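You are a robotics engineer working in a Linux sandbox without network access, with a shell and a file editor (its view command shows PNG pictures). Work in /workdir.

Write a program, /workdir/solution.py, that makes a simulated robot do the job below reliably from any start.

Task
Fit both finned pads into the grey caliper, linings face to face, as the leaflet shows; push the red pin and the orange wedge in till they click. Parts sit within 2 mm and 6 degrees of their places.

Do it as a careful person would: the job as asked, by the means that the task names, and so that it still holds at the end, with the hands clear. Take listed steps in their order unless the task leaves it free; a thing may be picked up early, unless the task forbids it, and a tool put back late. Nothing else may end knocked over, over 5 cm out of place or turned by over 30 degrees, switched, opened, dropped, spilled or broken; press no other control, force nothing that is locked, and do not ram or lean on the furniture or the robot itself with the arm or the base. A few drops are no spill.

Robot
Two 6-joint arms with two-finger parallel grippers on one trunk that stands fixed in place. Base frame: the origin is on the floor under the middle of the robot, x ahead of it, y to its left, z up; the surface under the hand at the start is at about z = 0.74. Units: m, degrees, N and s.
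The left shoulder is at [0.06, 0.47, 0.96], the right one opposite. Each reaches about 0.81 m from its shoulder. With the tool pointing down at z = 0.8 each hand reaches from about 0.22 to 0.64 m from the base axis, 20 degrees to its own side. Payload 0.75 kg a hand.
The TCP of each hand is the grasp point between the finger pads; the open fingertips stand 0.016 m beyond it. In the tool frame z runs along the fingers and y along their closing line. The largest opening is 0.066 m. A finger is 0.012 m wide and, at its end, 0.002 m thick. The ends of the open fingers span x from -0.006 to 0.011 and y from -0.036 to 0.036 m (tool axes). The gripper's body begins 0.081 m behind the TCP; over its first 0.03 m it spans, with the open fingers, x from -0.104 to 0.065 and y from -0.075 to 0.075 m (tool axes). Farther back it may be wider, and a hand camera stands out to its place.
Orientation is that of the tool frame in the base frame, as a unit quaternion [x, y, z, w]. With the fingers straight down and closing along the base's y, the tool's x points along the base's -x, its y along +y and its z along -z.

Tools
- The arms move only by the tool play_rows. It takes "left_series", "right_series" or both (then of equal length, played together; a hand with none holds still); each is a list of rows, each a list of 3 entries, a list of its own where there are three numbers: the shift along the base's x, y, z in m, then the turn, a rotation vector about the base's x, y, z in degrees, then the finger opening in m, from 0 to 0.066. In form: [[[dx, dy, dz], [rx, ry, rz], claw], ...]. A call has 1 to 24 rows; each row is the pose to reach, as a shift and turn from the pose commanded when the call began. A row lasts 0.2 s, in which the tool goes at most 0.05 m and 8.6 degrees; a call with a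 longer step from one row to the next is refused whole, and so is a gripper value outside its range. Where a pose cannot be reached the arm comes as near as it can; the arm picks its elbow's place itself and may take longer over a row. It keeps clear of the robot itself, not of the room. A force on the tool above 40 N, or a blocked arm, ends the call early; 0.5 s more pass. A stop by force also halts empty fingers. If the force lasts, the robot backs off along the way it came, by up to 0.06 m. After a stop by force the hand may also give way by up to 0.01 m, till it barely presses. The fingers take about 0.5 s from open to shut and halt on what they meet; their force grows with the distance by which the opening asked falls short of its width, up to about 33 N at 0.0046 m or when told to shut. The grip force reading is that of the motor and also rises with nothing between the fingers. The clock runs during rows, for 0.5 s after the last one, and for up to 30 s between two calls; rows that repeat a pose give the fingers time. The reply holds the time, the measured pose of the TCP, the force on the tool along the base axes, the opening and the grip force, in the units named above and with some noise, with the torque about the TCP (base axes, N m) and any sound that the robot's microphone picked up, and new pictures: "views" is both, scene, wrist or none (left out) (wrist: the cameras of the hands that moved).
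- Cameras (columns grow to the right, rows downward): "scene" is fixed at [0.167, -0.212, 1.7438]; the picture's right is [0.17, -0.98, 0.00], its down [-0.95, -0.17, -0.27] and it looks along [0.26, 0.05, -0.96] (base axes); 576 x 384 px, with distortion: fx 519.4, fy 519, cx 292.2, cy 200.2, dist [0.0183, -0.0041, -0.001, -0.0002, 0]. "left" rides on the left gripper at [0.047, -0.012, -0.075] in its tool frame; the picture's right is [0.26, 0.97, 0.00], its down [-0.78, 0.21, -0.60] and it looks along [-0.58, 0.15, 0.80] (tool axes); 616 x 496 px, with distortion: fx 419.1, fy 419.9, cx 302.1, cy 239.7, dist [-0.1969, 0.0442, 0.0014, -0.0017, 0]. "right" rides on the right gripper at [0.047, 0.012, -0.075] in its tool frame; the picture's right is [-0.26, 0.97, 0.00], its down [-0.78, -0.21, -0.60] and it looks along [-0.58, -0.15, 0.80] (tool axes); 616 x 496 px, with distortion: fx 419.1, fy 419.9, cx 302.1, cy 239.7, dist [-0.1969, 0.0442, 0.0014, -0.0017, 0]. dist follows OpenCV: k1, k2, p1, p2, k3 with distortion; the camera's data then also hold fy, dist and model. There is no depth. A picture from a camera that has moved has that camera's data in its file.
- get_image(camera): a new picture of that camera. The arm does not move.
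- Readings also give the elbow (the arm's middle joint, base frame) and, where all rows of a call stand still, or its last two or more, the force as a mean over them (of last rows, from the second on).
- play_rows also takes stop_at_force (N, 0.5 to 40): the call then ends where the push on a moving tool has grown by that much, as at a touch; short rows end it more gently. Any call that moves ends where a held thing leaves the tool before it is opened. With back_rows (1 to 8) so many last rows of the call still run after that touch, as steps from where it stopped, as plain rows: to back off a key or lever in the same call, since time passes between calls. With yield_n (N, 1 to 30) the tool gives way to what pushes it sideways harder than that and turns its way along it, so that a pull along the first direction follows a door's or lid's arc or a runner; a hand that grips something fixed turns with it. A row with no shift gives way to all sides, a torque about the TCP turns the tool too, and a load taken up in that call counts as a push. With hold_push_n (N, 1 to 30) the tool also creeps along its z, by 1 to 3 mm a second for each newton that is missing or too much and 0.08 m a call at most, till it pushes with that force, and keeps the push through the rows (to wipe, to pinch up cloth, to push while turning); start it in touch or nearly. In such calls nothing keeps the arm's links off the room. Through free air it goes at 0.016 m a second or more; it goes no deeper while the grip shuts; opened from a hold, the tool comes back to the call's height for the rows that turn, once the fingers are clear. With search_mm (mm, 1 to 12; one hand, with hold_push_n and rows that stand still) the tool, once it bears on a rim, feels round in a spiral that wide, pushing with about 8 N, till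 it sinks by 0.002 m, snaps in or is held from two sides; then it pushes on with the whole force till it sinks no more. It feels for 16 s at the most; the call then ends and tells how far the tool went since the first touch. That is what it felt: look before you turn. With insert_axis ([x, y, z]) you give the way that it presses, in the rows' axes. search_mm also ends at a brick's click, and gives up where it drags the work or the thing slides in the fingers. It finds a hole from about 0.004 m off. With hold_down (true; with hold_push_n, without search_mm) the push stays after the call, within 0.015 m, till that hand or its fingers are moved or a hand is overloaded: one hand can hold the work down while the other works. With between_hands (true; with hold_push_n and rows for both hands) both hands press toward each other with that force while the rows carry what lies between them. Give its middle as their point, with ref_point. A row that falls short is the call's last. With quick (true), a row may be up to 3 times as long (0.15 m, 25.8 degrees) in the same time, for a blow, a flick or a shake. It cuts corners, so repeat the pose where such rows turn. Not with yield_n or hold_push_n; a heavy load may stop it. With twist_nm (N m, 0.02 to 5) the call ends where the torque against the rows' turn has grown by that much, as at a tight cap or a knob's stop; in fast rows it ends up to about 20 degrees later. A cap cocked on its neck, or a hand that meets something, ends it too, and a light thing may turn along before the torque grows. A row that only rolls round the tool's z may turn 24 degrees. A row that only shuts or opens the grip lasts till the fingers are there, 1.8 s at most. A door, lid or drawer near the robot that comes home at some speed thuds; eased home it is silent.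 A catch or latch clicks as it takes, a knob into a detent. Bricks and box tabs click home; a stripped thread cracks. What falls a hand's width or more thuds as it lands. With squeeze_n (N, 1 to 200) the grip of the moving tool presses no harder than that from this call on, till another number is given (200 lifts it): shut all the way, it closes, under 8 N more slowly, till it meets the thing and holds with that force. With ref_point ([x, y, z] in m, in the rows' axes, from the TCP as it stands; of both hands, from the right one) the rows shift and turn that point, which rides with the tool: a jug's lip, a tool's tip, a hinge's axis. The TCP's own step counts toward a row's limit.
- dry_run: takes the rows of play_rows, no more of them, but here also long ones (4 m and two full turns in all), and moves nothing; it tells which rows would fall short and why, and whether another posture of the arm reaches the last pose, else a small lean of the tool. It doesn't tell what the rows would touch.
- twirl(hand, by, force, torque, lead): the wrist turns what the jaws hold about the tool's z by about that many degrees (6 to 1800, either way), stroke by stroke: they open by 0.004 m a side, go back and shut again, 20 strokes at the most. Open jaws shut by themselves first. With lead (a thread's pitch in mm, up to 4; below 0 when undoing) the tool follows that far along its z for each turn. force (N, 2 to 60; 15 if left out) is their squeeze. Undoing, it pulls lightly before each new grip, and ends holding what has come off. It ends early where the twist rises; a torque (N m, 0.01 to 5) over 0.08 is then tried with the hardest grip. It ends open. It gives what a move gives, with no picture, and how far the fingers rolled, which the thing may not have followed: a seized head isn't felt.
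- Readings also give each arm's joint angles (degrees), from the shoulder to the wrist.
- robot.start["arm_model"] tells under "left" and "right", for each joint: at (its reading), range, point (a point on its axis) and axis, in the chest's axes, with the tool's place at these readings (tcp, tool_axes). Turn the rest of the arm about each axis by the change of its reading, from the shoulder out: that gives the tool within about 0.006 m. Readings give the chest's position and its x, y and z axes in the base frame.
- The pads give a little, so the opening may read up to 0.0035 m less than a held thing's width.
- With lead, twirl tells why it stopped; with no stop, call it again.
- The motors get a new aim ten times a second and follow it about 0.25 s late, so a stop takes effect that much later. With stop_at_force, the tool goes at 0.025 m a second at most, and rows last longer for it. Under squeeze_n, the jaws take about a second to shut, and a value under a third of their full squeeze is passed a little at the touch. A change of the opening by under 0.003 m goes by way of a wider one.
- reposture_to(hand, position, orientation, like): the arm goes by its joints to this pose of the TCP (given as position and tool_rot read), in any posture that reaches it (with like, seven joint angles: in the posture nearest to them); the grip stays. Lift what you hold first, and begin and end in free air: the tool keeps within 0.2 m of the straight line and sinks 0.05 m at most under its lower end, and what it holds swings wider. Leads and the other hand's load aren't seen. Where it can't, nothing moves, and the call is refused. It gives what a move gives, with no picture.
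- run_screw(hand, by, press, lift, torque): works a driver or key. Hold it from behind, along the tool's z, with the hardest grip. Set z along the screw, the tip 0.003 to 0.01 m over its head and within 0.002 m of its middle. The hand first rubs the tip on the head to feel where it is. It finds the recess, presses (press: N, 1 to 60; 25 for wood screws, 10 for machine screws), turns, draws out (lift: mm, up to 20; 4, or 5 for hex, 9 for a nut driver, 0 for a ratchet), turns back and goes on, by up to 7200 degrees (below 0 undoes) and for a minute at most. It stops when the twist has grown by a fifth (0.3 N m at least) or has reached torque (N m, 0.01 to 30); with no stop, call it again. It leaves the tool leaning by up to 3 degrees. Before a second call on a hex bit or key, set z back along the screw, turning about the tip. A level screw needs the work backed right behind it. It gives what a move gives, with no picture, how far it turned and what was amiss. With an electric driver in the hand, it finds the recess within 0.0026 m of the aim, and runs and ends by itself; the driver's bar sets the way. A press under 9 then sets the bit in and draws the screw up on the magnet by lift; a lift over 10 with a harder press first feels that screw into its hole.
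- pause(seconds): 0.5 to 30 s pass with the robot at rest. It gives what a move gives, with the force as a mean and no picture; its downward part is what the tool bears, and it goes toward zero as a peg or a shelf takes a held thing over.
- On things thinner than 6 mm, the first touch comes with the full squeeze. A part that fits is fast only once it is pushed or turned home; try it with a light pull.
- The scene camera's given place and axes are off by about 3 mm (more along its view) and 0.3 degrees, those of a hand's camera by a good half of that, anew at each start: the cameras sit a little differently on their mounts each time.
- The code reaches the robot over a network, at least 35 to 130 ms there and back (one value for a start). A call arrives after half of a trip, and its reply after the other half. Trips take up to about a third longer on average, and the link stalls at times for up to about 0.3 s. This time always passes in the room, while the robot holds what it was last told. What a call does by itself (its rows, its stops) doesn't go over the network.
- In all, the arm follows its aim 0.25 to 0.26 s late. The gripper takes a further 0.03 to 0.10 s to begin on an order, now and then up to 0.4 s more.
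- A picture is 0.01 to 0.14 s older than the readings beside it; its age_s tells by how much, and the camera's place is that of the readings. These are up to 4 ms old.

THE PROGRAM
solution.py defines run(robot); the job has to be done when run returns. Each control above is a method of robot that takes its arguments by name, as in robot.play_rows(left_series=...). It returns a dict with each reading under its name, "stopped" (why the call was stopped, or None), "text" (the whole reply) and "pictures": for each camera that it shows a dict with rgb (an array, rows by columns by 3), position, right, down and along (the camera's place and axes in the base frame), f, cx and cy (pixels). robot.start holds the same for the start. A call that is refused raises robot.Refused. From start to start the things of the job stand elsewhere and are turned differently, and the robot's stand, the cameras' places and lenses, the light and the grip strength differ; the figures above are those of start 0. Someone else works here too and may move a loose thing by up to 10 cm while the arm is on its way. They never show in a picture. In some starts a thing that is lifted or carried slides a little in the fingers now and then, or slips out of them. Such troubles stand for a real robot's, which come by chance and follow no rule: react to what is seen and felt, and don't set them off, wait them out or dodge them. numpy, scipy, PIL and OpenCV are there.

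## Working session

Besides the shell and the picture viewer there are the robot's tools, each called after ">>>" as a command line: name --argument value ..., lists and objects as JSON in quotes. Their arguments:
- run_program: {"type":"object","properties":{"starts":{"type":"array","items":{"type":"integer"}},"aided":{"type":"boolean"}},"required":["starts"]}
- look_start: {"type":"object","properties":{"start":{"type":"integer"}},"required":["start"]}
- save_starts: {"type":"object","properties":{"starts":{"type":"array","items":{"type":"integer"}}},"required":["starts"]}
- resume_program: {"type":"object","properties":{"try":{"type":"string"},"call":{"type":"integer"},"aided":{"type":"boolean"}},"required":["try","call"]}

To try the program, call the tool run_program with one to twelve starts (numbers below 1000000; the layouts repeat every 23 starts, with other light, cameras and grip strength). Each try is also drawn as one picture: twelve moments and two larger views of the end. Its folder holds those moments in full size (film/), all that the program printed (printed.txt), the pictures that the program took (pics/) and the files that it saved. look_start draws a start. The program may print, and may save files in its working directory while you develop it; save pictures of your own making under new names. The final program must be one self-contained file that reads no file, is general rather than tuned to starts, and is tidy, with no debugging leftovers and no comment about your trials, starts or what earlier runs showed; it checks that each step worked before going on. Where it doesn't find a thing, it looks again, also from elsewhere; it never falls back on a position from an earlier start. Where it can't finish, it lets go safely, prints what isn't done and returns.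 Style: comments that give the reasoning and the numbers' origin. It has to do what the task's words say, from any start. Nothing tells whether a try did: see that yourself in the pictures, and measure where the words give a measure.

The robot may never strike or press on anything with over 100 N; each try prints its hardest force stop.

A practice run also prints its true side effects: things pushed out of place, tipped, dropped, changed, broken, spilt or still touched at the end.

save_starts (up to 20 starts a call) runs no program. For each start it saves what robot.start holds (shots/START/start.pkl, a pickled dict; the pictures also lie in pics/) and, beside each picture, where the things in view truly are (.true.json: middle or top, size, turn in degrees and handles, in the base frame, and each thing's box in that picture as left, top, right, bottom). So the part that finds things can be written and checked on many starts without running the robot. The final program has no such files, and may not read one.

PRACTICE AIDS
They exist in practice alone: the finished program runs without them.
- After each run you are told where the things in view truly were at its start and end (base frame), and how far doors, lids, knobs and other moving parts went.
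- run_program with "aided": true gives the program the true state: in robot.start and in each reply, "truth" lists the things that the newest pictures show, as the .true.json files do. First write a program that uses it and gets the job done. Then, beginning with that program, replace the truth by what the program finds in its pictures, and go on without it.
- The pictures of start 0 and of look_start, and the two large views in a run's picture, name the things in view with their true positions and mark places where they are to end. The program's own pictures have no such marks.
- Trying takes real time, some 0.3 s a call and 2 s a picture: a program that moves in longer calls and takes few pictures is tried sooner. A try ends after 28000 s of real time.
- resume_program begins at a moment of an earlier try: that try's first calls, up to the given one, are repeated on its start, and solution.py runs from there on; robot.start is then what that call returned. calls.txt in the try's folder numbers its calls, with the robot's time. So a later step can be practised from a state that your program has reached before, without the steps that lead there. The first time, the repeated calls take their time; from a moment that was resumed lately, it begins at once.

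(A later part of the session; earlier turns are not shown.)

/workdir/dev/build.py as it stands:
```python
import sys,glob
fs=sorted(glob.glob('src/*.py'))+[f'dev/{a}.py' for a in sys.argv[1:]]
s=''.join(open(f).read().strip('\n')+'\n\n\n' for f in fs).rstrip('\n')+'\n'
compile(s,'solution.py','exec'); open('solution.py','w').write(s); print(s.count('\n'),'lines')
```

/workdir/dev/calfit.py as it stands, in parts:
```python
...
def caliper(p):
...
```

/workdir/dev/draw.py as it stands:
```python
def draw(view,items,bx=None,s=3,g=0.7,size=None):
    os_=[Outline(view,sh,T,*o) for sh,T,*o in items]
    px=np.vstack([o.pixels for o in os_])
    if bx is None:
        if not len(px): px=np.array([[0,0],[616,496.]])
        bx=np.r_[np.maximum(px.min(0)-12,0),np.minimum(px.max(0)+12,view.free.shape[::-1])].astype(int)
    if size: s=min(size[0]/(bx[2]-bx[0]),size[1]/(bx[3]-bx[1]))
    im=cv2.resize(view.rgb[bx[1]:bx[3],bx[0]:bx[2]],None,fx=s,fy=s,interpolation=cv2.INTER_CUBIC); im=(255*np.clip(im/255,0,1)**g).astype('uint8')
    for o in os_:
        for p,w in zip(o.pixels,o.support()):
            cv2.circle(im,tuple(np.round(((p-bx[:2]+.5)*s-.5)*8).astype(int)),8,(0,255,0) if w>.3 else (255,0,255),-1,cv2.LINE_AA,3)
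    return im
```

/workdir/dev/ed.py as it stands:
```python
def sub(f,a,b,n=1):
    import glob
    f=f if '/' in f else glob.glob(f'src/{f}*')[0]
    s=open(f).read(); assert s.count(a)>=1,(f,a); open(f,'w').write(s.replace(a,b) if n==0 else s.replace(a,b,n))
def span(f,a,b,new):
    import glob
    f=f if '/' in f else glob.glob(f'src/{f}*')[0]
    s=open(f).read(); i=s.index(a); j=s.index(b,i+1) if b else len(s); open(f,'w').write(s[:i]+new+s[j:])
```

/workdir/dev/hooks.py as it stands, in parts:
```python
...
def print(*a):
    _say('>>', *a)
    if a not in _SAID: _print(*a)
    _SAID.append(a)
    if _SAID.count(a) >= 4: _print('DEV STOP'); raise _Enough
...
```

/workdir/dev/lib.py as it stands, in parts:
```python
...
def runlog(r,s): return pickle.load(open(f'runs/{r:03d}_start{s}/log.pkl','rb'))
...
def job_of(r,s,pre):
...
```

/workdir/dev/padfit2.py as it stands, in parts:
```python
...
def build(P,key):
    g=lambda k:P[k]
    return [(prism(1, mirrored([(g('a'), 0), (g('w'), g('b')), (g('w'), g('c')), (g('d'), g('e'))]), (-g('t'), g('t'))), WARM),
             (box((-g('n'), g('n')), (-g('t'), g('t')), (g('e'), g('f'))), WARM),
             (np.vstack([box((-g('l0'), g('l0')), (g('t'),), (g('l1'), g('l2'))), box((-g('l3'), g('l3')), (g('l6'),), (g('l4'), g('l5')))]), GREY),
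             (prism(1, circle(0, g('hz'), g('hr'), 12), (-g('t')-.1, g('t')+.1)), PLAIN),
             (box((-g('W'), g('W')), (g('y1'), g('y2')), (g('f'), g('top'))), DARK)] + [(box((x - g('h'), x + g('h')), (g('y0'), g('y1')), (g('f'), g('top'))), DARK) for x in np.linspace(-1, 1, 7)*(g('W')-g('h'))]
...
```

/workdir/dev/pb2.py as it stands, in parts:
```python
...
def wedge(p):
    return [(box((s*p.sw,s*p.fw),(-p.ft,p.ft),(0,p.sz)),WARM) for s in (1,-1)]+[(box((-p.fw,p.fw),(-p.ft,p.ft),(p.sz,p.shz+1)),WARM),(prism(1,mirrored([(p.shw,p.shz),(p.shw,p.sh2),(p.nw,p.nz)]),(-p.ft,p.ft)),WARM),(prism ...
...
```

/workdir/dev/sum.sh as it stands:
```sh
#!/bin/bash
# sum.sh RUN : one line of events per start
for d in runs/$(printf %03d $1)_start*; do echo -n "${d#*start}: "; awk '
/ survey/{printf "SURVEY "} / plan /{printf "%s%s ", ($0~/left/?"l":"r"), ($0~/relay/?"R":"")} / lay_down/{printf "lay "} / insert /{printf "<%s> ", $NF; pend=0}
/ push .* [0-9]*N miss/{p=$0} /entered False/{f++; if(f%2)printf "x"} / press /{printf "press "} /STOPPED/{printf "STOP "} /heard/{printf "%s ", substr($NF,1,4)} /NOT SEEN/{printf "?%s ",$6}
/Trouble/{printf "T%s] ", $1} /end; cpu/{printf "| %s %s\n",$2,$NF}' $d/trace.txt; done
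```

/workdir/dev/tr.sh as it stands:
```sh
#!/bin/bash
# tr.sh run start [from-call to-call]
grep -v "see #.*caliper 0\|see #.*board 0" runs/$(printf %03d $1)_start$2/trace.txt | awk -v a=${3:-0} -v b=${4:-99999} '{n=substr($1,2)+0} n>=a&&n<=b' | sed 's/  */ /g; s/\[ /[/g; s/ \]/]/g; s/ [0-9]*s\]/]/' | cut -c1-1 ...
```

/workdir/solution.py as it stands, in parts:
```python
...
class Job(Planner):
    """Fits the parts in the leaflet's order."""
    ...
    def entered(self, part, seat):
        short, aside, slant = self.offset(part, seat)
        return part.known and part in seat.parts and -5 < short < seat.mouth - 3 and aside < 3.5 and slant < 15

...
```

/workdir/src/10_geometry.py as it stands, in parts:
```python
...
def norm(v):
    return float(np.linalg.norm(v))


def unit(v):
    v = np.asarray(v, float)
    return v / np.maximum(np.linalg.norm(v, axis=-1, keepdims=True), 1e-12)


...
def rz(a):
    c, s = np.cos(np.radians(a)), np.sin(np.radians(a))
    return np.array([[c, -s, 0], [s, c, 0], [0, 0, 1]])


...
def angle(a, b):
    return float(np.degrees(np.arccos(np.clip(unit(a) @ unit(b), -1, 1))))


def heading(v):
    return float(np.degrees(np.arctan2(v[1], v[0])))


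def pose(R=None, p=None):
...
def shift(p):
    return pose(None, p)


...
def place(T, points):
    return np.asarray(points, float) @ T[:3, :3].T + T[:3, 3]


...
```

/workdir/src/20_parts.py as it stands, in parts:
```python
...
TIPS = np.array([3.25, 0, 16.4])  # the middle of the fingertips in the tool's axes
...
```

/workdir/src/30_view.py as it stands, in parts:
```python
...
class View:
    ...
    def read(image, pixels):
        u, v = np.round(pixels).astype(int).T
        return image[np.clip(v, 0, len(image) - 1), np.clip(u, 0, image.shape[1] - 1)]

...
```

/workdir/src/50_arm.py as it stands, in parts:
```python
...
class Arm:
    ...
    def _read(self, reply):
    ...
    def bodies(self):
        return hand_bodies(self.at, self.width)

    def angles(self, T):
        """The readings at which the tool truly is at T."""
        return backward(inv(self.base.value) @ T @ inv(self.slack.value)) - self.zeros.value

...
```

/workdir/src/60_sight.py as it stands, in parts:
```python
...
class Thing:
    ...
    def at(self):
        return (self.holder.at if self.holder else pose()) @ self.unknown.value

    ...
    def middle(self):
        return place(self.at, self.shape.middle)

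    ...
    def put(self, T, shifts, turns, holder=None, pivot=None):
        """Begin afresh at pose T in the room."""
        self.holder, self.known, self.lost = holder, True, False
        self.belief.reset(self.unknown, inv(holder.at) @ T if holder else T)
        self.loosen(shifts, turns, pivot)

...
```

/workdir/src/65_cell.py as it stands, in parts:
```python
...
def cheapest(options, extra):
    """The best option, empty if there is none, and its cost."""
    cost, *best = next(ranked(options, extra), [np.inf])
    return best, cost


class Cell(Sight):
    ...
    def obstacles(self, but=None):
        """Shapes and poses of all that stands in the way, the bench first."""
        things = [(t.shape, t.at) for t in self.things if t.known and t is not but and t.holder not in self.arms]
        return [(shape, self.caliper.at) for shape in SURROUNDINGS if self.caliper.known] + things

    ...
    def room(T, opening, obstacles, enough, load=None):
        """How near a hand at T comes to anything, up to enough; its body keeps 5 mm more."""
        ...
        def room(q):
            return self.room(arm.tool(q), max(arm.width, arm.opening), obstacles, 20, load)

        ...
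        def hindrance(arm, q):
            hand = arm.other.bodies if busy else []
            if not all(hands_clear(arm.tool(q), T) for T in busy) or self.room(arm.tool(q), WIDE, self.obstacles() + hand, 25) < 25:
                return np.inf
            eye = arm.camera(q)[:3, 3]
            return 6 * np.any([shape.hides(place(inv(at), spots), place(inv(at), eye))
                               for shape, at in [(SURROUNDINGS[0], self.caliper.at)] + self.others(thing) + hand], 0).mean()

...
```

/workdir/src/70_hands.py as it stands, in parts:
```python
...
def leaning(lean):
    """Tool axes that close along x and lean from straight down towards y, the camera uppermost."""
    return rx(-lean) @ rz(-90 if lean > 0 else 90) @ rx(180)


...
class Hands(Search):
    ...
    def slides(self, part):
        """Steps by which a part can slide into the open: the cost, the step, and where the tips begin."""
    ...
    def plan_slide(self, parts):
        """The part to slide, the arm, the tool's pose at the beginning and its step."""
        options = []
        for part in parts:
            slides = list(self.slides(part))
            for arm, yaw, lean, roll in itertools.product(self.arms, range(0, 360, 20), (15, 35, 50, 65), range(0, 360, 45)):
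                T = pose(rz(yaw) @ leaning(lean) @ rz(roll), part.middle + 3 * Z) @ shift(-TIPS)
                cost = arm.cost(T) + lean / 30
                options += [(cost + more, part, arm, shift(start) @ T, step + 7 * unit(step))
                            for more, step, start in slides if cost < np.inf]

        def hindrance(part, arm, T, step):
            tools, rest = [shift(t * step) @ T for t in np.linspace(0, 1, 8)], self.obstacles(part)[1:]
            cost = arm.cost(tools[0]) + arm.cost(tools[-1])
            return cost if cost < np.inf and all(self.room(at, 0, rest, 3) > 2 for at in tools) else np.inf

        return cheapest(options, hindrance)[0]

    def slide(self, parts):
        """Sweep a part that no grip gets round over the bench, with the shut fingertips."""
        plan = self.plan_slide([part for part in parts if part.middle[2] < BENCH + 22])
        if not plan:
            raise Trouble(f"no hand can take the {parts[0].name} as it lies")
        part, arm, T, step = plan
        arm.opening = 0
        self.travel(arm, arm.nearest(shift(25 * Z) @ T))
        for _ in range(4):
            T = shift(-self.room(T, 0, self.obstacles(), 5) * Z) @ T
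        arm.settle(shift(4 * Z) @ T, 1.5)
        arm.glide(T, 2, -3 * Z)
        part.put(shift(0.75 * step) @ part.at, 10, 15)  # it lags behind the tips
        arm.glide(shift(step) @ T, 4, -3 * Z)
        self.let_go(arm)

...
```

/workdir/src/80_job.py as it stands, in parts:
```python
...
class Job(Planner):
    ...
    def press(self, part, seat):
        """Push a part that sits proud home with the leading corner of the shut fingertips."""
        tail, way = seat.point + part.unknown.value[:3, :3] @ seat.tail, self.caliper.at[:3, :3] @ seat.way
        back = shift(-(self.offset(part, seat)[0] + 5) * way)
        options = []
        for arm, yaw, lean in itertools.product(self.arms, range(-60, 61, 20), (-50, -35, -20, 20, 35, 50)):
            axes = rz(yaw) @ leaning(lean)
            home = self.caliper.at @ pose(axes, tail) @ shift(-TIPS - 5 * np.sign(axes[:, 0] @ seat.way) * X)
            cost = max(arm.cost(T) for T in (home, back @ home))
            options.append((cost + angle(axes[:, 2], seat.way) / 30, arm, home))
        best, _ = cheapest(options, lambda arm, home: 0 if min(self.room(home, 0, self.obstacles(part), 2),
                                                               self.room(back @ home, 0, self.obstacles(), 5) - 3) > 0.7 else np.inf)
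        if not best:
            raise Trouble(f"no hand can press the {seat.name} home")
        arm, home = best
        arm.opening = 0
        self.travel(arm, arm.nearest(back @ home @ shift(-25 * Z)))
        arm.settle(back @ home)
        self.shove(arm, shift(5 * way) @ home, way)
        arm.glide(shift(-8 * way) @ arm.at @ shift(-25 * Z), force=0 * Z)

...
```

```bash
cd /workdir && python3 dev/resurvey.py 31:173:355:376:6 31:176:192:213:6 31:161:241:263:5 31:170:358:380:7; bash dev/tr.sh 31 170 | grep -v "push\|caliper\|board" | cut -c1-120 | tail -75 | head -40
```

```text
31:173:355:376:6 pin 10 18s [(0.63, 356, 329, -177, 753), (0.6, 358, 330, -177, 754), (0.55, 360, 330, -178, 753), (0.48, 369, 328, -178, 753), (0.22, 371, 425, 146, 758), (0.22, 371, 426, 132, 758)]
31:176:192:213:6 pin 10 33s [(0.46, 206, 397, -84, 749), (0.39, 197, 466, -152, 742), (0.31, 202, 548, -66, 763), (0.29, 206, 395, -86, 740), (0.28, 211, 424, -76, 756), (0.27, 211, 440, -77, 754)]
31:161:241:263:5 pad 10 23s [(0.54, 247, 584, -120, 762), (0.49, 245, 582, -121, 765), (0.43, 243, 583, -123, 764), (0.36, 243, 580, -124, 769), (0.33, 261, 585, -118, 770), (0.3, 256, 588, -119, 759)]
31:170:358:380:7 wedge 10 24s [(0.57, 379, 545, 43, 742), (0.57, 379, 545, 43, 742), (0.56, 379, 545, 44, 742), (0.56, 379, 545, 44, 742), (0.56, 375, 547, 43, 739), (0.56, 375, 547, 43, 739)]
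[530] see #212 r wedge 0.54 n330 [-0. -0.1 -0.1 0.4 -0. 0.5]
[530] see #213 r wedge 0.62 n312 [0. 0.1 0.1 -0.5 0.2 -0.3]
[530] NO PLAN
[530] slide 
[536] inspect wedge
[540] see #214 r wedge 0.55 n329 [-0.3 -0.2 -0.2 0.1 0.3 0.5]
[540] see #215 r wedge 0.61 n322 [0.2 0.2 0.1 -0.3 -0.1 -0.3]
[540] NO PLAN
[540] slide 
[546] inspect wedge
[550] see #217 r wedge 0.54 n328 [0.2 0.3 0.3 0.2 0. 0.4]
[550] see #218 r wedge 0.62 n312 [-0.1 -0.4 -0.1 -0.3 0.1 -0.3]
[550] NO PLAN
[550] slide 
[556] inspect wedge
[560] see #220 r wedge 0.54 n325 [0.2 -0. -0.1 0.1 -0.2 0.5]
[560] see #221 r wedge 0.61 n312 [-0.1 -0. 0.2 -0.4 0.2 -0.3]
[560] NO PLAN
[560] slide 
[566] inspect wedge
[570] see #223 r wedge 0.56 n330 [0.3 -0.2 0.1 -0.1 -0.1 0.5]
[570] see #224 r wedge 0.62 n312 [-0.2 0. 0.3 -0.2 0.2 -0.2]
[570] NO PLAN
[570] slide 
[577] inspect wedge
[581] see #226 r wedge 0.55 n329 [0.1 -0.3 -0.3 0. 0.1 0.4]
[581] see #227 r wedge 0.61 n312 [-0.1 0.2 0.3 -0.3 0.1 -0.2]
[581] NO PLAN
[581] slide 
[587] inspect wedge
[591] see #228 r wedge 0.54 n329 [0.1 0.1 0.3 0.2 0.1 0.4]
[591] see #229 r wedge 0.61 n312 [-0. -0.1 -0.2 -0.3 0.1 -0.2]
[591] NO PLAN
[591] slide 
[597] inspect wedge
[601] see #230 r wedge 0.54 n328 [-0.1 -0.4 -0.1 0. 0.3 0.4]
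[601] see #231 r wedge 0.60 n312 [0.1 0.3 0.2 -0.2 -0.1 -0.2]
[601] NO PLAN
[601] slide 
[607] inspect wedge
```

View /workdir/v/a.png

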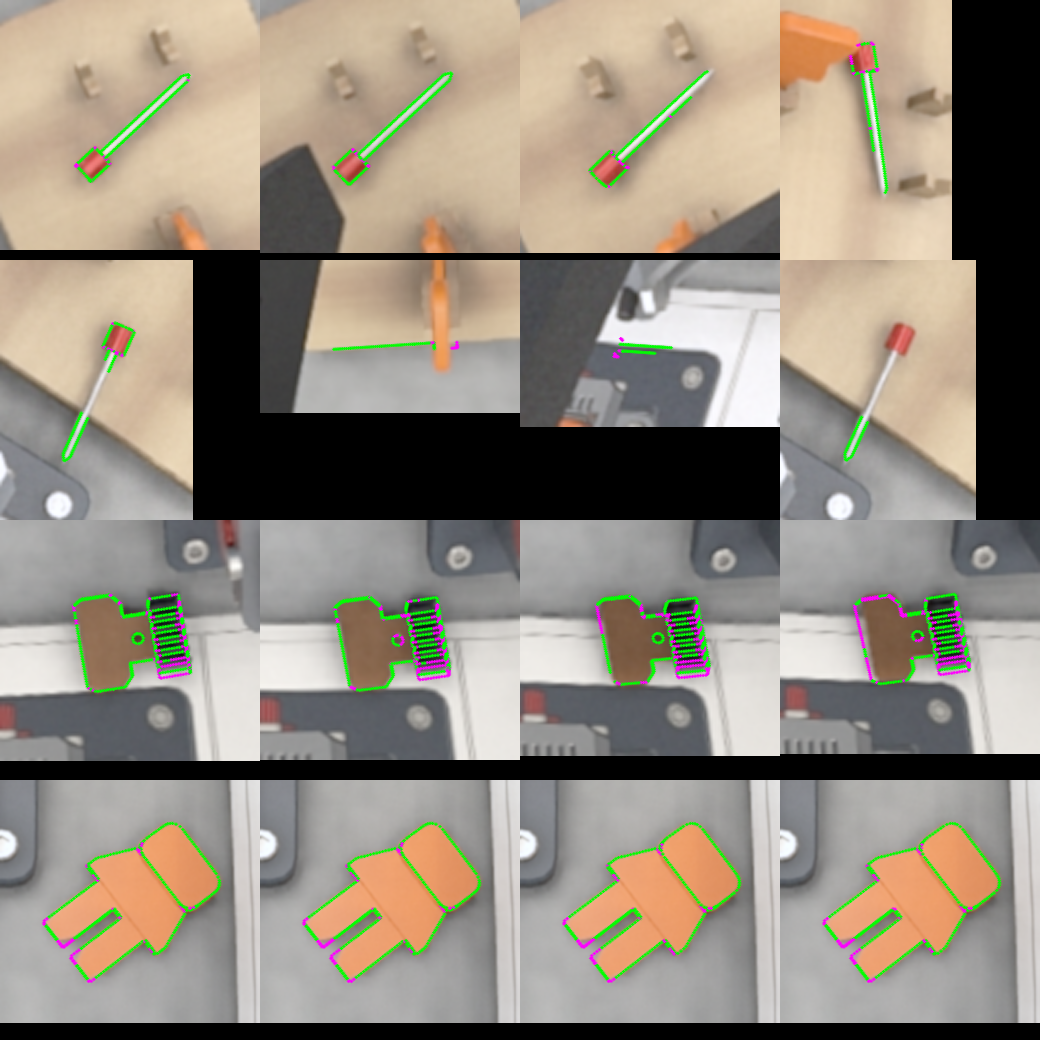

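```bash
cd /workdir; bash dev/tr.sh 31 170 380 440 | grep -v "caliper\|board" | cut -c1-120 | head -40
cat > dev/t1.py <<'EOF'
from lib import *
L=runlog(31,170)
W=L['extra']['worlds']
for w in W[7:][::3]:
    j=job_of(31,170,w['pre']); t=j.wedge
    p=j.plan_slide([t])
    print(t.middle.round(),round(heading(t.at[:,2])), p and (p[1].name,(place(p[2],TIPS)-t.middle).round(),p[3].round(),'z',p[2][:3,2],'x',p[2][:3,0],p[1].angles(p[2]).round()))
print(j.leaflet.at[:3,3],j.caliper.at[:3,3])
EOF
python3 dev/t1.py
```

```text
[383] see #173 r wedge 0.57 n303 [-0.4 0.9 -0.3 1. -0.4 -0.1]
[383] see #174 l wedge 0.54 n274 [0.4 -0.2 0.8 -0.8 0.4 0.]
[383] NO PLAN
[383] slide 
[389] push [1.1 -0.4 -3.5] 3N miss [-2.5 -1.3 -5.6] F [-6.8, -6.4, 6.0] w 0.0 q2 70
[390] push [10.8 32.2 5.6] 3N miss [-4.1 -2.2 -8.] F [-16.6, -13.1, 9.0] w 0.0 q2 59
[392] inspect wedge
[396] see #176 r wedge 0.55 n329 [0.2 -0.6 -0.2 0.1 0.2 0.3]
[396] see #177 r wedge 0.62 n313 [-0.1 0.4 0.4 -0.2 -0.1 -0.2]
[396] NO PLAN
[396] slide 
[399] push [0.2 0.2 -2.9] 3N miss [-2.5 -1.3 -7.2] F [-11.8, -9.2, 8.0] w 0.0 q2 70
[400] push [10.8 32.2 7.2] 3N miss [-2.6 -2.6 -8.3] F [-16.3, -13.2, 7.1] w 0.0 q2 59
[402] inspect wedge
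[406] see #179 r wedge 0.54 n331 [0.3 -0.5 -0. 0. 0.2 0.1]
[406] see #180 r wedge 0.62 n322 [-0.2 0.3 0.4 -0.1 -0.1 -0.1]
[406] NO PLAN
[406] slide 
[412] push [0.2 -0.4 -3.4] 3N miss [-2.6 -2.4 -7.2] F [5.5, 3.0, 3.6] w 0.0 q2 70
[413] push [10.9 33.3 7.2] 3N miss [-3.2 -1.6 -7.8] F [-16.7, -13.6, 8.0] w 0.0 q2 59
[415] inspect wedge
[419] see #182 r wedge 0.54 n329 [0.2 -0.4 0. 0. -0. 0.3]
[419] see #183 r wedge 0.61 n312 [-0.1 0.2 0.3 -0.2 0.1 -0.2]
[419] NO PLAN
[419] slide 
[422] push [0.5 -0.5 -3.7] 3N miss [-1.6 -1.5 -6.1] F [-10.0, -6.9, 7.7] w 0.0 q2 70
[423] push [9.9 32.5 6.1] 3N miss [-3.4 -2.2 -7.7] F [-17.4, -13.7, 7.7] w 0.0 q2 59
[425] inspect wedge
[429] see #185 r wedge 0.55 n330 [0.1 -0.3 -0.1 0.2 0.4 0.5]
[429] see #186 r wedge 0.60 n312 [-0. 0.2 0.2 -0.3 -0.2 -0.3]
[429] NO PLAN
[429] slide 
[432] push [0.2 -0.6 -4.8] 3N miss [-1.8 -1.7 -5.1] F [-12.0, -9.5, 7.6] w 0.0 q2 70
[433] push [10.1 32.6 5.1] 3N miss [-2.4 -2.5 -7.] F [-16.7, -12.6, 8.1] w 0.0 q2 59
[435] inspect wedge
[439] see #188 r wedge 0.55 n330 [0.4 -0.2 0.2 0.2 0.2 0.4]
[439] see #189 r wedge 0.61 n312 [-0.3 -0.1 0.3 -0.3 -0. -0.2]
[439] NO PLAN
[439] slide 
[401. -95. 779.] -119 ('right', array([ -3., -12.,   3.]), array([ 28., 103.,   0.]), 'z', array([ 0.25,  0.04, -0.97]), 'x', array([0.95, 0.17, 0.26]), array([  52.,   33.,   95.,  -16.,   40., -123.]))
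[545.  43. 743.] 37 ('right', array([ -9., -34.,   3.]), array([ 8., 31.,  0.]), 'z', array([ 0.26,  0.72, -0.64]), 'x', array([0.22, 0.6 , 0.77]), array([37., 59., 69., 74., 25., 89.]))
[545.  43. 743.] 37 ('right', array([ -9., -34.,   3.]), array([ 8., 31.,  0.]), 'z', array([ 0.26,  0.72, -0.64]), 'x', array([0.22, 0.6 , 0.77]), array([37., 59., 69., 74., 25., 89.]))
[545.  43. 742.] 37 ('right', array([ -9., -34.,   3.]), array([ 8., 31.,  0.]), 'z', array([ 0.26,  0.72, -0.64]), 'x', array([0.22, 0.6 , 0.77]), array([37., 59., 69., 74., 25., 89.]))
[545.  43. 743.] 37 ('right', array([ -9., -34.,   3.]), array([ 8., 31.,  0.]), 'z', array([ 0.26,  0.72, -0.64]), 'x', array([0.22, 0.6 , 0.77]), array([37., 59., 69., 74., 25., 89.]))
[545.  43. 742.] 37 ('right', array([ -9., -34.,   3.]), array([ 8., 31.,  0.]), 'z', array([ 0.26,  0.72, -0.64]), 'x', array([0.22, 0.6 , 0.77]), array([38., 59., 69., 74., 25., 89.]))
[545.  43. 742.] 37 ('right', array([ -9., -34.,   3.]), array([ 8., 31.,  0.]), 'z', array([ 0.26,  0.72, -0.64]), 'x', array([0.22, 0.6 , 0.77]), array([37., 59., 69., 74., 25., 89.]))
[545.  44. 743.] 37 ('right', array([ -9., -34.,   3.]), array([ 8., 31.,  0.]), 'z', array([ 0.26,  0.72, -0.64]), 'x', array([0.22, 0.6 , 0.77]), array([37., 59., 69., 74., 25., 89.]))
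[545.  43. 743.] 37 ('right', array([ -9., -34.,   3.]), array([ 8., 31.,  0.]), 'z', array([ 0.26,  0.72, -0.64]), 'x', array([0.22, 0.6 , 0.77]), array([37., 59., 69., 74., 25., 89.]))
[543.  53. 742.] 38 []
[581.52  21.01 740.2 ] [449.22  82.18 740.05]
```

```bash
cd /workdir && cat > dev/t1.py <<'EOF'
from lib import *
L=runlog(31,170)
j=job_of(31,170,L['extra']['worlds'][8]['pre']); a=j.arms[0]
print(j.wedge.middle)
for n in range(386,393):
    d=L['log'][n][2]; a._read(d)
    P=np.vstack([place(T,s.corners) for s,T in a.bodies[:2]])
    print(n,len(L['log'][n][1]['right_series']),place(a.at,TIPS).round(1),'low %.1f'%P[:,2].min(),a.width,[round(j.room(a.at,0,[o],9),1) for o in j.obstacles()],d['right_wrist_force'],d['right_torque'],a.q.round(1))
EOF
python3 dev/t1.py; ls runs/031_start170/film | head -20; grep -n "" runs/031_start170/calls.txt | sed -n '389,391p'
```

```text
[544.94  43.22 742.69]
386 21 [534.4  10.5 772.4] low 768.5 0.0 [9, 9, 9, 9, 9, 9, 9, 9, 9, 9, 9] [-12.7, -11.5, 7.7] [-0.02, 0.18, 0.38] [37.6 55.4 69.9 70.1 25.5 93.6]
387 6 [536.   11.2 767.7] low 763.9 0.0 [7.1, 9, 9, 9, 9, 9, 9, 9, 9, 9, 9] [-7.1, -5.6, 4.8] [0.13, 0.25, 0.27] [37.6 56.2 69.3 70.6 25.1 93. ]
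388 6 [534.6   9.3 763.6] low 759.8 0.0 [3.2, 9, 7.8, 9, 9, 9, 9, 9, 9, 9, 9] [3.4, 4.4, 2.6] [-0.12, -0.1, -0.01] [37.5 56.4 69.8 71.8 25.2 91.5]
389 5 [533.2   7.6 754.4] low 750.6 0.0 [-4.9, 9, 4.5, 9, 9, 9, 9, 9, 9, 9, 9] [-6.8, -6.4, 6.0] [0.07, 0.21, 0.35] [37.5 57.2 69.9 72.3 24.9 91.3]
390 12 [539.7  37.6 751.8] low 748.1 0.0 [-6.0, 9, 9, 9, 9, 9, 9, 9, 9, 9, 4.1] [-16.6, -13.1, 9.0] [0.02, -0.2, -0.31] [ 39.5  62.5  58.8  60.   26.4 105.7]
391 3 [539.6  38.1 752.3] low 748.4 8.0 [-5.9, 9, 9, 9, 9, 9, 9, 9, 9, 9, 4.3] [6.4, 4.9, -4.0] [0.09, -0.13, -0.23] [ 39.5  62.4  58.8  60.2  26.4 105.7]
392 9 [529.2  19.1 773.5] low 769.6 8.0 [9, 9, 9, 9, 9, 9, 9, 9, 9, 9, 9] [16.7, 13.2, -10.6] [0.0, 0.2, 0.35] [38.5 55.9 68.2 66.2 26.3 98.4]
00_0s.png
01_45s.png
02_111s.png
03_200s.png
04_324s.png
05_448s.png
06_626s.png
07_885s.png
08_1156s.png
09_1428s.png
10_1672s.png
11_1900s.png
389:389 1062.9 s play_rows
390:390 1065.9 s play_rows
391:391 1067.0 s play_rows
```

```bash
cd /workdir && python3 - <<'EOF'
exec(open('dev/ed.py').read())
span('70','''        def hindrance(part, arm, T, step):''','''        return cheapest(options, hindrance)[0]''','''        def hindrance(part, arm, T, step):
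            tools, (bench, *rest) = [shift(t * step) @ T for t in np.linspace(0, 1, 8)], self.obstacles(part)
            cost = arm.cost(tools[0]) + arm.cost(tools[-1])
            free = cost < np.inf and self.room(T, 0, [bench], 1) > 0
            return cost if free and all(self.room(at, 0, rest, 3) > 2 for at in tools) else np.inf

''')
sub('70','''        part.put(shift(0.75 * step)''','''        arm.failed.append(arm.q)  # should it take another sweep, that one is to differ
        part.put(shift(0.75 * step)''')
EOF
cat dev/plan4.py
```

```text
# dropped parts at random spots: is there a grip or a slide?
import plan1
from plan1 import *
def dropped(n):
    d=np.random.default_rng(n); j=plan1.world(int(d.integers(23))); k=1+n%3; C=j.caliper.at
    for seat,p in list(zip(j.seats,j.parts))[:k]: p.put(C@seat.at(seat.turns[0]),1,1,j.caliper)
    part,seat=j.parts[k],j.seats[k]
    while 1:
        xy=d.normal([-10,-45 if k<3 else 0],[55,65])
        if xy[0]>130: continue
        T=C@shift([*xy,0])@pose(rz(d.uniform(0,360)))@part.stances[d.integers(len(part.stances))]
        for h in (0,7.6,11.6):
            S=shift(h*Z)@T; rest=j.obstacles(part)[1:]
            if min(apart(part.shape,S,*o,3) for o in rest)>0 and (h==0 or min(o.distance(place(inv(a),[[*place(S,part.shape.middle)[:2],BENCH+h-1]]))[0] for o,a in rest)<0):
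                part.put(S,1,1); return j,part,seat
def one(n):
    j,part,seat=dropped(n); t0=time.time(); p=j.plan([part],seat); r='relay' if p and p[3] is not None else 'direct' if p else 'slide' if j.plan_slide([part]) else 'NONE'
    return n,part.name,r,place(inv(j.caliper.at),part.middle).round(),j.caliper.at[:2,3],round(time.time()-t0)
if __name__=='__main__':
    import multiprocessing as mp, collections
    a=[int(a) for a in sys.argv[1:]]; c=collections.Counter()
    for r in mp.Pool(2).imap(one,range(*a) if os.environ.get('RANGE') else a):
        c[r[1:3]]+=1
        if r[2]=='NONE' or not os.environ.get('RANGE'): print(*r,flush=True)
    print(sorted(c.items()))
```

```bash
cd /workdir && cat > dev/mkres.py <<'EOF'
# RUN START CALL -> builds solution.py (hooks) that takes up the belief of that moment; prints the call to resume from
from lib import *
import base64,zlib
r,s,n=map(int,sys.argv[1:4]); e=[e for e in runlog(r,s)['extra']['travels'] if e['n']>=n][0]
open('dev/tres.py','w').write(f'''import base64 as _b, zlib as _z
_PRE = _pk.loads(_z.decompress(_b.b64decode({base64.b64encode(zlib.compress(pickle.dumps(e['pre'])))})))
_init = Job.__init__
def _init2(j, robot):
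    _init(j, robot); pre = _PRE; hs = [None, j.caliper, *j.arms]; j.belief.doubt = pre['doubt'].copy()
    for u, v in zip(j.belief.unknowns, pre['values']): u.value = v
    for t, (k, h, g) in zip(j.things, pre['things']): t.known, t.holder = k, hs[h]
    for a, d in zip(j.arms, pre['arms']): a.mount = d['mount']
    for seat in j.seats: seat.part = next((p for p in seat.parts if j.entered(p, seat)), None)
Job.__init__ = _init2
''')
os.system('python3 dev/build.py hooks tres '+' '.join(sys.argv[4:])); print('call',e['n'])
EOF
python3 dev/mkres.py 31 170 379; RANGE=1 python3 dev/plan4.py 0 90
```

```text
2097 lines
call 379
19 pin NONE [ 45. -18.  11.] [500.  80.] 1
63 pad NONE [58. 24. 11.] [ 500. -120.] 5
65 wedge NONE [91. -6.  2.] [450.  30.] 5
85 pin NONE [-15. -20.  11.] [ 500. -120.] 28
[(('pad', 'NONE'), 1), (('pad', 'direct'), 7), (('pad', 'relay'), 20), (('pad', 'slide'), 2), (('pin', 'NONE'), 2), (('pin', 'direct'), 13), (('pin', 'relay'), 9), (('pin', 'slide'), 6), (('wedge', 'NONE'), 1), (('wedge', 'direct'), 15), (('wedge', 'relay'), 6), (('wedge', 'slide'), 8)]
```

>>> resume_program --try "031_start170" --call 379

```text
start 170: the program ran to its end; ended at 1189 s after 44 calls; force stops 0; side effects: none; picture: runs/032_start170/film.png
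truly, at the start (base frame, m): finned pad middle [0.304, 0.25, 0.75], turned -53.0 degrees; finned pad middle [0.433, 0.015, 0.743], turned -64.0 degrees; pad pin middle [0.339, -0.063, 0.766], turned -10.0 degrees; transport wedge middle [0.401, -0.095, 0.779], turned -114.0 degrees; pin board middle [0.369, -0.08, 0.754], turned -114.0 degrees; chain box middle [0.325, -0.23, 0.754], turned -2.0 degrees; pad board middle [0.336, 0.206, 0.752], turned -125.0 degrees; address label middle [0.49, -0.29, 0.815], turned -90.0 degrees; cleat box middle [0.31, -0.31, 0.753], turned 3.0 degrees; bar end stopper middle [0.35, 0.442, 0.768], turned -90.0 degrees; label feeder middle [0.516, -0.29, 0.777], turned -90.0 degrees; sealant bottle middle [0.285, -0.385, 0.777], turned -90.0 degrees; rim tape roll middle [0.37, -0.385, 0.753], turned -90.0 degrees; lock collar middle [0.35, 0.503, 0.772], turned 2.0 degrees; brake leaflet middle [0.675, 0.024, 0.873], turned -91.0 degrees; right grip rest middle [0.35, 0.56, 0.756], turned -90.0 degrees
truly, at the end (base frame, m): finned pad middle [0.45, 0.073, 0.834], turned -90.0 degrees; finned pad middle [0.45, 0.087, 0.834], turned 90.0 degrees; pad pin middle [0.45, 0.073, 0.836], turned -180.0 degrees; transport wedge middle [0.545, 0.057, 0.742], turned 36.0 degrees; brake leaflet middle [0.675, 0.024, 0.873], turned -91.0 degrees; pin board middle [0.369, -0.081, 0.754], turned -114.0 degrees; pad board middle [0.336, 0.205, 0.752], turned -125.0 degrees; address label middle [0.49, -0.29, 0.815], turned -90.0 degrees; label feeder middle [0.516, -0.29, 0.777], turned -90.0 degrees; chain box middle [0.325, -0.23, 0.754], turned -2.0 degrees; right grip rest middle [0.35, 0.56, 0.756], turned -90.0 degrees; flanged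 grip middle [0.35, 0.597, 0.772], turned -3.0 degrees; cleat box middle [0.31, -0.31, 0.753], turned 3.0 degrees; rim tape roll middle [0.37, -0.385, 0.753], turned -90.0 degrees
truly, parts that move: shipping carton left bottom flap turns from 90 (shut) to 0 (open) degrees: 0 at the start, 0 to 0 on the way, 0 at the end; shipping carton left wall turns from 90 (shut) to 0 (open) degrees: 2 at the start, 2 to 2 on the way, 2 at the end; shipping carton front bottom flap turns from 90 (shut) to 0 (open) degrees: 0 at the start, 0 to 0 on the way, 0 at the end
Trouble: no hand can take the wedge as it lies.
DEV STOP
```

```bash
cd /workdir && bash dev/tr.sh 32 170 | grep -v "caliper\|board" | cut -c1-120 | head -28; cat > dev/t1.py <<'EOF'
from lib import *
L=runlog(32,170)
for w in L['extra']['worlds'][:3]:
    j=job_of(32,170,w['pre']); t=j.wedge
    p=j.plan_slide([t])
    print(t.middle.round(),round(heading(t.at[:,2])), p and (p[1].name,(place(p[2],TIPS)-t.middle).round(),p[3].round(),'z',p[2][:3,2],'x',p[2][:3,0],p[1].angles(p[2]).round()))
    print(sorted({(round(heading(s)),round(norm(s))) for c,s,b in j.slides(t)}))
EOF
python3 dev/t1.py
```

```text
[0] entered True nose [-0.1 0.2 0.3] tail [-0.2 -0.3 0.3]
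[0] entered True nose [0.4 -0.4 -0.1] tail [0.3 0. -0.1]
[0] entered True nose [0. 0.3 0.] tail [0.1 0.3 0.1]
[2] inspect wedge
[8] see #1 r wedge 0.58 n334 [-0.4 0.3 -0.3 0.8 -0.4 -0.3]
[8] see #2 l wedge 0.52 n275 [0.3 -0.1 0.4 -0.4 0.5 0.1]
[8] NO PLAN
[8] slide 
[16] push [0.5 1. -3.3] 3N miss [0.2 -0.3 1.3] F [-14.6, -12.3, 14.5] w 0.0 q2 68
[17] push [8.1 31.2 -1.3] 3N miss [4.7 -4.5 1.5] F [-15.3, -15.8, 12.1] w 0.0 q2 56
[19] inspect wedge
[26] see #5 r wedge 0.58 n343 [0.2 0.5 -0.2 0.6 0.2 -0.5]
[26] see #6 l wedge 0.52 n327 [-0.1 -0.4 0.5 -0.3 0.2 0.3]
[26] NO PLAN
[26] slide 
[26] >> Trouble: no hand can take the wedge as it lies.
[26] inspect wedge
[32] see #8 l wedge 0.54 n336 [-0.8 0.2 -0.7 -1.5 -1.2 0.3]
[32] see #9 r wedge 0.56 n313 [0.6 -0.2 0.8 1.2 1. -0.3]
[32] NO PLAN
[32] slide 
[32] >> Trouble: no hand can take the wedge as it lies.
[32] inspect wedge
[38] see #12 r wedge 0.60 n326 [-0.1 0.4 -0.2 0.6 -0.6 0.1]
[38] see #13 l wedge 0.53 n307 [0.1 -0.2 0.4 -0.4 0.4 0.]
[38] NO PLAN
[38] slide 
[38] >> Trouble: no hand can take the wedge as it lies.
[545.  43. 742.] 37 ('right', array([ -9., -34.,   3.]), array([ 8., 31.,  0.]), 'z', array([ 0.26,  0.72, -0.64]), 'x', array([-0.22, -0.6 , -0.77]), array([ 38.,  59.,  68.,  72.,  25., -88.]))
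[(-150, 25), (-150, 60), (-150, 100), (-135, 25), (-135, 60), (-135, 100), (-120, 25), (-120, 60), (-120, 100), (-105, 25), (-105, 60), (-105, 100), (-90, 25), (-90, 60), (-90, 100), (-75, 25), (75, 25)]
[544.  59. 743.] 36 []
[(-120, 25), (-120, 60), (-120, 100), (-105, 25), (-105, 60), (-105, 100), (-90, 25), (-90, 60), (-90, 100), (-75, 25), (75, 25), (90, 25), (90, 60), (90, 100)]
[544.  58. 742.] 36 []
[(-120, 25), (-120, 60), (-120, 100), (-105, 25), (-105, 60), (-105, 100), (-90, 25), (-90, 60), (-90, 100), (-75, 25), (75, 25), (90, 25), (90, 60), (90, 100)]
```

```bash
cd /workdir && cat > dev/t1.py <<'EOF'
from lib import *
L=runlog(32,170)
j=job_of(32,170,L['extra']['worlds'][1]['pre']); part=j.wedge; arm=j.arms[1]
for c,step,start in j.slides(part):
  if abs(heading(step)+90)<1 and norm(step)<30:
    print(start.round())
    for yaw,lean,roll in itertools.product(range(0, 360, 20), (15, 35, 50, 65), range(0, 360, 45)):
        T = shift(start)@pose(rz(yaw) @ leaning(lean) @ rz(roll), part.middle + 3 * Z) @ shift(-TIPS)
        R=[min(j.room(shift(t*step*32/25)@T,0,[o],9) for t in (0,.5,1)) for o in j.obstacles(part)]
        if min(R)>-3 and arm.angles(T)[2]>20: print(yaw,lean,roll,np.round(R,0),arm.angles(T).round(),arm.angles(shift(step*32/25)@T).round(),arm.cost(T))
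    break
print(j.leaflet.at)
EOF
python3 dev/t1.py | head -50
```

```text
[ 0. 29.  0.]
0 50 270 [-2.  2.  9.  5. -1.  9.  9.  9.  9.  9.] [ -25.   59.   68.  -65.   50. -162.] [ -28.   62.   62.  -63.   49. -167.] 0.028046304371828642
[[  1.     0.02  -0.   581.52]
 [ -0.02   1.    -0.    21.01]
 [  0.     0.     1.   740.2 ]
 [  0.     0.     0.     1.  ]]
```

```bash
cd /workdir && sed -i 's/if min(R)>-3 and arm.angles(T)\[2\]>20/if yaw<50 and lean>20 and roll in (0,45,315)/; s/range(0, 360, 20), (15/range(0, 360, 10), (15/' dev/t1.py && python3 dev/t1.py | cut -c1-100 | head -46
```

```text
[ 0. 29.  0.]
0 35 0 [  2. -24.   9. -12.  -2.   9.   9.  -1.  -4.   9.] [-28.  58.  61. -41.  51. -94.] [ -31.   
0 35 45 [  3. -13.   9.  -7. -16.   9.   9.   6.   7.   9.] [-28.  59.  60. -40.  51. -50.] [-31.  6
0 35 315 [  3. -24.   9.  -9.   1.   9.   9.  -2.  -3.   6.] [ -28.   58.   62.  -41.   50. -139.] [
0 50 0 [-15.  -6.   9.  -3. -14.   9.   9.   9.   7.   9.] [-24.  60.  67. -64.  51. -72.] [-27.  63
0 50 45 [ -5. -13.   9.   1. -33.   9.   9.   9.   9.   9.] [-24.  60.  66. -64.  51. -28.] [-27.  6
0 50 315 [ -5. -19.   9.  -5. -12.   9.   9.   9.   5.   9.] [ -25.   59.   67.  -65.   50. -116.] [
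0 65 0 [-24.   9.   9.   5. -22.   9.   9.   9.   9.   9.] [-21.  65.  67. -83.  58. -55.] [-25.  67
0 65 45 [ -4.   1.   9.   8. -28.   9.   9.   9.   9.   9.] [-21.  65.  67. -83.  59. -10.] [-25.  6
0 65 315 [ -4.  -4.   9.   8. -21.   9.   9.   9.   9.   9.] [-22.  64.  68. -84.  58. -99.] [ -25. 
10 35 0 [  2. -25.   9. -21.   9.   9.   9.  -8. -10.   5.] [ -30.   55.   68.  -42.   41. -101.] [ 
10 35 45 [  3. -18.   9.  -9.   0.   9.   9.   5.   3.   9.] [-29.  55.  67. -42.  42. -56.] [-32.  
10 35 315 [  3. -25.   9. -11.   9.   9.   9.  -6.  -6.   4.] [ -30.   54.   69.  -42.   41. -146.] 
10 50 0 [-15. -14.   9. -12.  -0.   9.   9.   2.  -2.   5.] [-26.  56.  76. -73.  41. -70.] [-29.  5
10 50 45 [ -5. -20.   9.  -7. -15.   9.   9.   7.   2.   9.] [-26.  56.  75. -73.  41. -25.] [-29.  
10 50 315 [ -5. -25.   9. -14.   2.   9.   9.  -0.  -6.   2.] [ -26.   55.   77.  -74.   40. -114.] 
10 65 0 [-24.   9.   9.  -2. -13.   9.   9.   9.   9.   9.] [-23.  60.  78. -96.  50. -47.] [-27.  6
10 65 45 [ -4.  -6.   9.   2. -22.   9.   9.   9.   9.   9.] [-23.  60.  78. -96.  50.  -2.] [-26.  
10 65 315 [ -4. -13.   9.  -3. -11.   9.   9.   9.   7.   9.] [-23.  60.  79. -97.  50. -91.] [-27. 
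20 35 0 [  2. -25.   9. -25.   9.   9.   9. -15. -19.  -7.] [ -31.   52.   74.  -42.   32. -109.] [ 
20 35 45 [  3. -20.   9. -10.   9.   9.   9.   1.   1.   9.] [-31.  52.  73. -42.  33. -65.] [-34.  
20 35 315 [  3. -25.   9. -13.   9.   9.   9.  -9. -10.   1.] [ -32.   52.   75.  -42.   32. -154.] 
20 50 0 [-15. -20.   9. -20.   9.   9.   9.  -7. -10.  -7.] [-28.  52.  83. -85.  31. -65.] [-31.  5
20 50 45 [ -5. -19.   9. -14.   4.   9.   9.  -3.  -5.   4.] [-28.  53.  83. -84.  31. -21.] [-31.  
20 50 315 [ -5. -25.   9. -15.   9.   9.   9. -11. -16.  -6.] [ -29.   52.   84.  -86.   31. -110.] 
20 65 0 [-24.  -2.   9.  -5.   2.   9.   9.   7.   2.   9.] [ -26.   57.   87. -113.   44.  -37.] [ 
20 65 45 [ -4. -16.   9.  -2.  -8.   9.   9.   9.   3.   9.] [ -26.   57.   86. -112.   44.    7.] [
20 65 315 [ -4. -18.   9.  -3.   4.   9.   2.   2.  -2.   8.] [ -26.   57.   87. -113.   44.  -82.] 
30 35 0 [  2. -25.   9. -25.   9.   9.   9. -23. -25. -15.] [ -33.   50.   78.  -39.   24. -121.] [ 
30 35 45 [  3. -25.   9. -12.   9.   9.   9.  -0.  -6.  -3.] [-33.  50.  78. -38.  25. -77.] [-36.  
30 35 315 [  3. -25.   9. -13.   9.   9.   9. -10. -11.  -3.] [ -34.   50.   79.  -39.   24. -167.] 
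30 50 0 [-15. -22.   9. -25.   9.   9.   9. -16. -18. -14.] [ -31.   50.   88. -102.   23.  -58.] [-
30 50 45 [ -5. -21.   9. -15.   9.   9.   9.  -9. -12.  -0.] [ -31.   50.   88. -101.   23.  -14.] [
30 50 315 [ -5. -25.   9. -14.   9.   9.   9. -19. -19. -10.] [ -31.   50.   89. -102.   22. -102.] 
30 65 0 [-24. -14.   9.  -6.   9.   9.   9.   0.  -4.   9.] [ -29.   55.   93. -132.   39.  -26.] [ 
30 65 45 [ -4. -20.   9.  -8.   9.   9.   9.   1.  -5.   8.] [ -29.   55.   92. -131.   39.   18.] [
30 65 315 [ -4. -25.   9.  -8.   9.   9.  -1.  -9. -13.  -5.] [ -30.   54.   93. -133.   39.  -71.] 
40 35 0 [  2. -25.   9. -25.   9.   9.   9. -25. -25. -17.] [ -36.   49.   81.  -28.   18. -142.] [ 
40 35 45 [  3. -25.   9. -11.   9.   9.   9. -12. -19.  -9.] [-36.  49.  81. -28.  18. -96.] [ -38. 
40 35 315 [  3. -25.   9. -13.   9.   9.   9. -10. -13. -19.] [-36.  49.  81. -27.  18. 173.] [-39. 
40 50 0 [-15. -22.   9. -25.   9.   9.   8. -25. -25. -14.] [ -34.   49.   92. -128.   16.  -41.] [ 
40 50 45 [ -5. -20.   9. -13.   9.   9.   9. -14. -15.  -6.] [ -34.   49.   91. -126.   16.    3.] [
40 50 315 [ -5. -25.   9. -23.   9.   9.   9. -23. -24. -14.] [ -35.   49.   92. -129.   15.  -86.] 
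40 65 0 [-24. -22.   9.  -9.   9.   9.   9.  -7. -10.   8.] [ -33.   53.   96. -154.   37.  -15.] [ 
40 65 45 [ -4. -22.   9. -10.   9.   9.   9. -10. -16.  -6.] [ -33.   53.   96. -153.   37.   30.] [
40 65 315 [ -4. -25.   9.  -9.   9.   9.   1. -19. -23. -14.] [ -34.   53.   97. -154.   37.  -59.] 
```

```bash
cd /workdir && python3 - <<'EOF'
exec(open('dev/ed.py').read())
span('70','''        options = []
        for part in parts:
            slides''','''        def hindrance(part''','''        options = []
        turns = [rz(yaw) @ leaning(lean) @ rz(roll)
                 for yaw in range(0, 360, 8) for lean in (15, 32, 45, 62) for roll in range(0, 360, 45)]
        for part in parts:
            slides = list(self.slides(part))
            for arm, R in itertools.product(self.arms, turns):
                T = pose(R, part.middle + 3 * Z) @ shift(-TIPS)
                cost = arm.cost(T) + angle(R[:, 2], -Z) / 30
                if cost < np.inf and self.room(T, 0, self.obstacles()[:1], 1) > 0:
                    options += [(cost + more, part, arm, shift(start) @ T, step + 7 * unit(step))
                                for more, step, start in slides]

''')
span('70','''            tools, (bench''','''        return cheapest(options, hindrance)[0]''','''            tools, rest = [shift(t * step) @ T for t in np.linspace(0, 1, 8)], self.obstacles(part)[1:]
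            cost = arm.cost(tools[0]) + arm.cost(tools[-1])
            return cost if cost < np.inf and all(self.room(at, 0, rest, 3) > 2 for at in tools) else np.inf

''')
EOF
cat > dev/t1.py <<'EOF'
from lib import *
L=runlog(32,170)
for w in L['extra']['worlds'][:2]:
    j=job_of(32,170,w['pre']); t=j.wedge; t0=time.time()
    p=j.plan_slide([t])
    print(time.time()-t0,t.middle.round(),round(heading(t.at[:,2])), p and (p[1].name,(place(p[2],TIPS)-t.middle).round(),p[3].round(),'z',p[2][:3,2],'x',p[2][:3,0],p[1].angles(p[2]).round()))
EOF
python3 dev/t1.py; python3 dev/plan4.py 19 63 65 85
```

```text
13.740155696868896 [545.  43. 742.] 37 ('right', array([ -9., -34.,   3.]), array([ 8., 31.,  0.]), 'z', array([ 0.33,  0.62, -0.71]), 'x', array([-0.88,  0.47, -0.  ]), array([40., 57., 68., 53., 19., 26.]))
9.255828142166138 [544.  59. 743.] 36 ('right', array([ -9., -33.,   3.]), array([ 8., 31.,  0.]), 'z', array([ 0.33,  0.62, -0.71]), 'x', array([-0.88,  0.47, -0.  ]), array([41., 59., 64., 47., 19., 34.]))
19 pin NONE [ 45. -18.  11.] [500.  80.] 2
63 pad NONE [58. 24. 11.] [ 500. -120.] 10
65 wedge NONE [91. -6.  2.] [450.  30.] 13
85 pin NONE [-15. -20.  11.] [ 500. -120.] 65
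[(('pad', 'NONE'), 1), (('pin', 'NONE'), 2), (('wedge', 'NONE'), 1)]
```

```bash
cd /workdir && python3 dev/mkres.py 31 170 379
```

```text
2099 lines
call 379
```

>>> resume_program --try "031_start170" --call 379

```text
start 170: the program ran to its end; ended at 1188 s after 40 calls; force stops 0; side effects: none; picture: runs/033_start170/film.png
truly, at the start (base frame, m): finned pad middle [0.304, 0.25, 0.75], turned -53.0 degrees; finned pad middle [0.433, 0.015, 0.743], turned -64.0 degrees; pad pin middle [0.339, -0.063, 0.766], turned -10.0 degrees; transport wedge middle [0.401, -0.095, 0.779], turned -114.0 degrees; pin board middle [0.369, -0.08, 0.754], turned -114.0 degrees; chain box middle [0.325, -0.23, 0.754], turned -2.0 degrees; pad board middle [0.336, 0.206, 0.752], turned -125.0 degrees; address label middle [0.49, -0.29, 0.815], turned -90.0 degrees; cleat box middle [0.31, -0.31, 0.753], turned 3.0 degrees; bar end stopper middle [0.35, 0.442, 0.768], turned -90.0 degrees; label feeder middle [0.516, -0.29, 0.777], turned -90.0 degrees; sealant bottle middle [0.285, -0.385, 0.777], turned -90.0 degrees; rim tape roll middle [0.37, -0.385, 0.753], turned -90.0 degrees; lock collar middle [0.35, 0.503, 0.772], turned 2.0 degrees; brake leaflet middle [0.675, 0.024, 0.873], turned -91.0 degrees; right grip rest middle [0.35, 0.56, 0.756], turned -90.0 degrees
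truly, at the end (base frame, m): finned pad middle [0.45, 0.073, 0.834], turned -90.0 degrees; finned pad middle [0.45, 0.087, 0.834], turned 90.0 degrees; pad pin middle [0.45, 0.073, 0.836], turned -180.0 degrees; transport wedge middle [0.547, 0.056, 0.742], turned 26.0 degrees; brake leaflet middle [0.675, 0.024, 0.873], turned -91.0 degrees; pin board middle [0.369, -0.081, 0.754], turned -114.0 degrees; pad board middle [0.336, 0.205, 0.752], turned -125.0 degrees; address label middle [0.49, -0.29, 0.815], turned -90.0 degrees; label feeder middle [0.516, -0.29, 0.777], turned -90.0 degrees; chain box middle [0.325, -0.23, 0.754], turned -2.0 degrees; right grip rest middle [0.35, 0.56, 0.756], turned -90.0 degrees; flanged grip middle [0.35, 0.597, 0.772], turned -3.0 degrees; cleat box middle [0.31, -0.31, 0.753], turned 3.0 degrees; rim tape roll middle [0.37, -0.385, 0.753], turned -90.0 degrees; sealant bottle middle [0.285, -0.385, 0.777], turned -90.0 degrees
truly, parts that move: shipping carton left bottom flap turns from 90 (shut) to 0 (open) degrees: 0 at the start, 0 to 0 on the way, 0 at the end; shipping carton left wall turns from 90 (shut) to 0 (open) degrees: 2 at the start, 2 to 2 on the way, 2 at the end; shipping carton front bottom flap turns from 90 (shut) to 0 (open) degrees: 0 at the start, 0 to 0 on the way, 0 at the end
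Trouble: no hand can take the wedge as it lies.
DEV STOP
```

```bash
cd /workdir && bash dev/sum.sh 33; bash dev/tr.sh 33 170 | grep "push\|plan\|slide" | cut -c1-110 | head -30; python3 dev/mkres.py 31 173 354
```

```text
170: T[22] T[28] T[34] T[40] | 1188s] 76s
[8] slide 
[14] push [-0.4 -0.9 -5.] 3N miss [-1.7 -0.1 0.1] F [0.8, 0.3, 8.8] w 0.0 q2 68
[15] push [10. 31. -0.1] 3N miss [2.7 -4. 0.3] F [-14.5, -15.3, 9.1] w 0.0 q2 56
[22] slide 
[28] slide 
[34] slide 
[40] slide 
2099 lines
call 354
```

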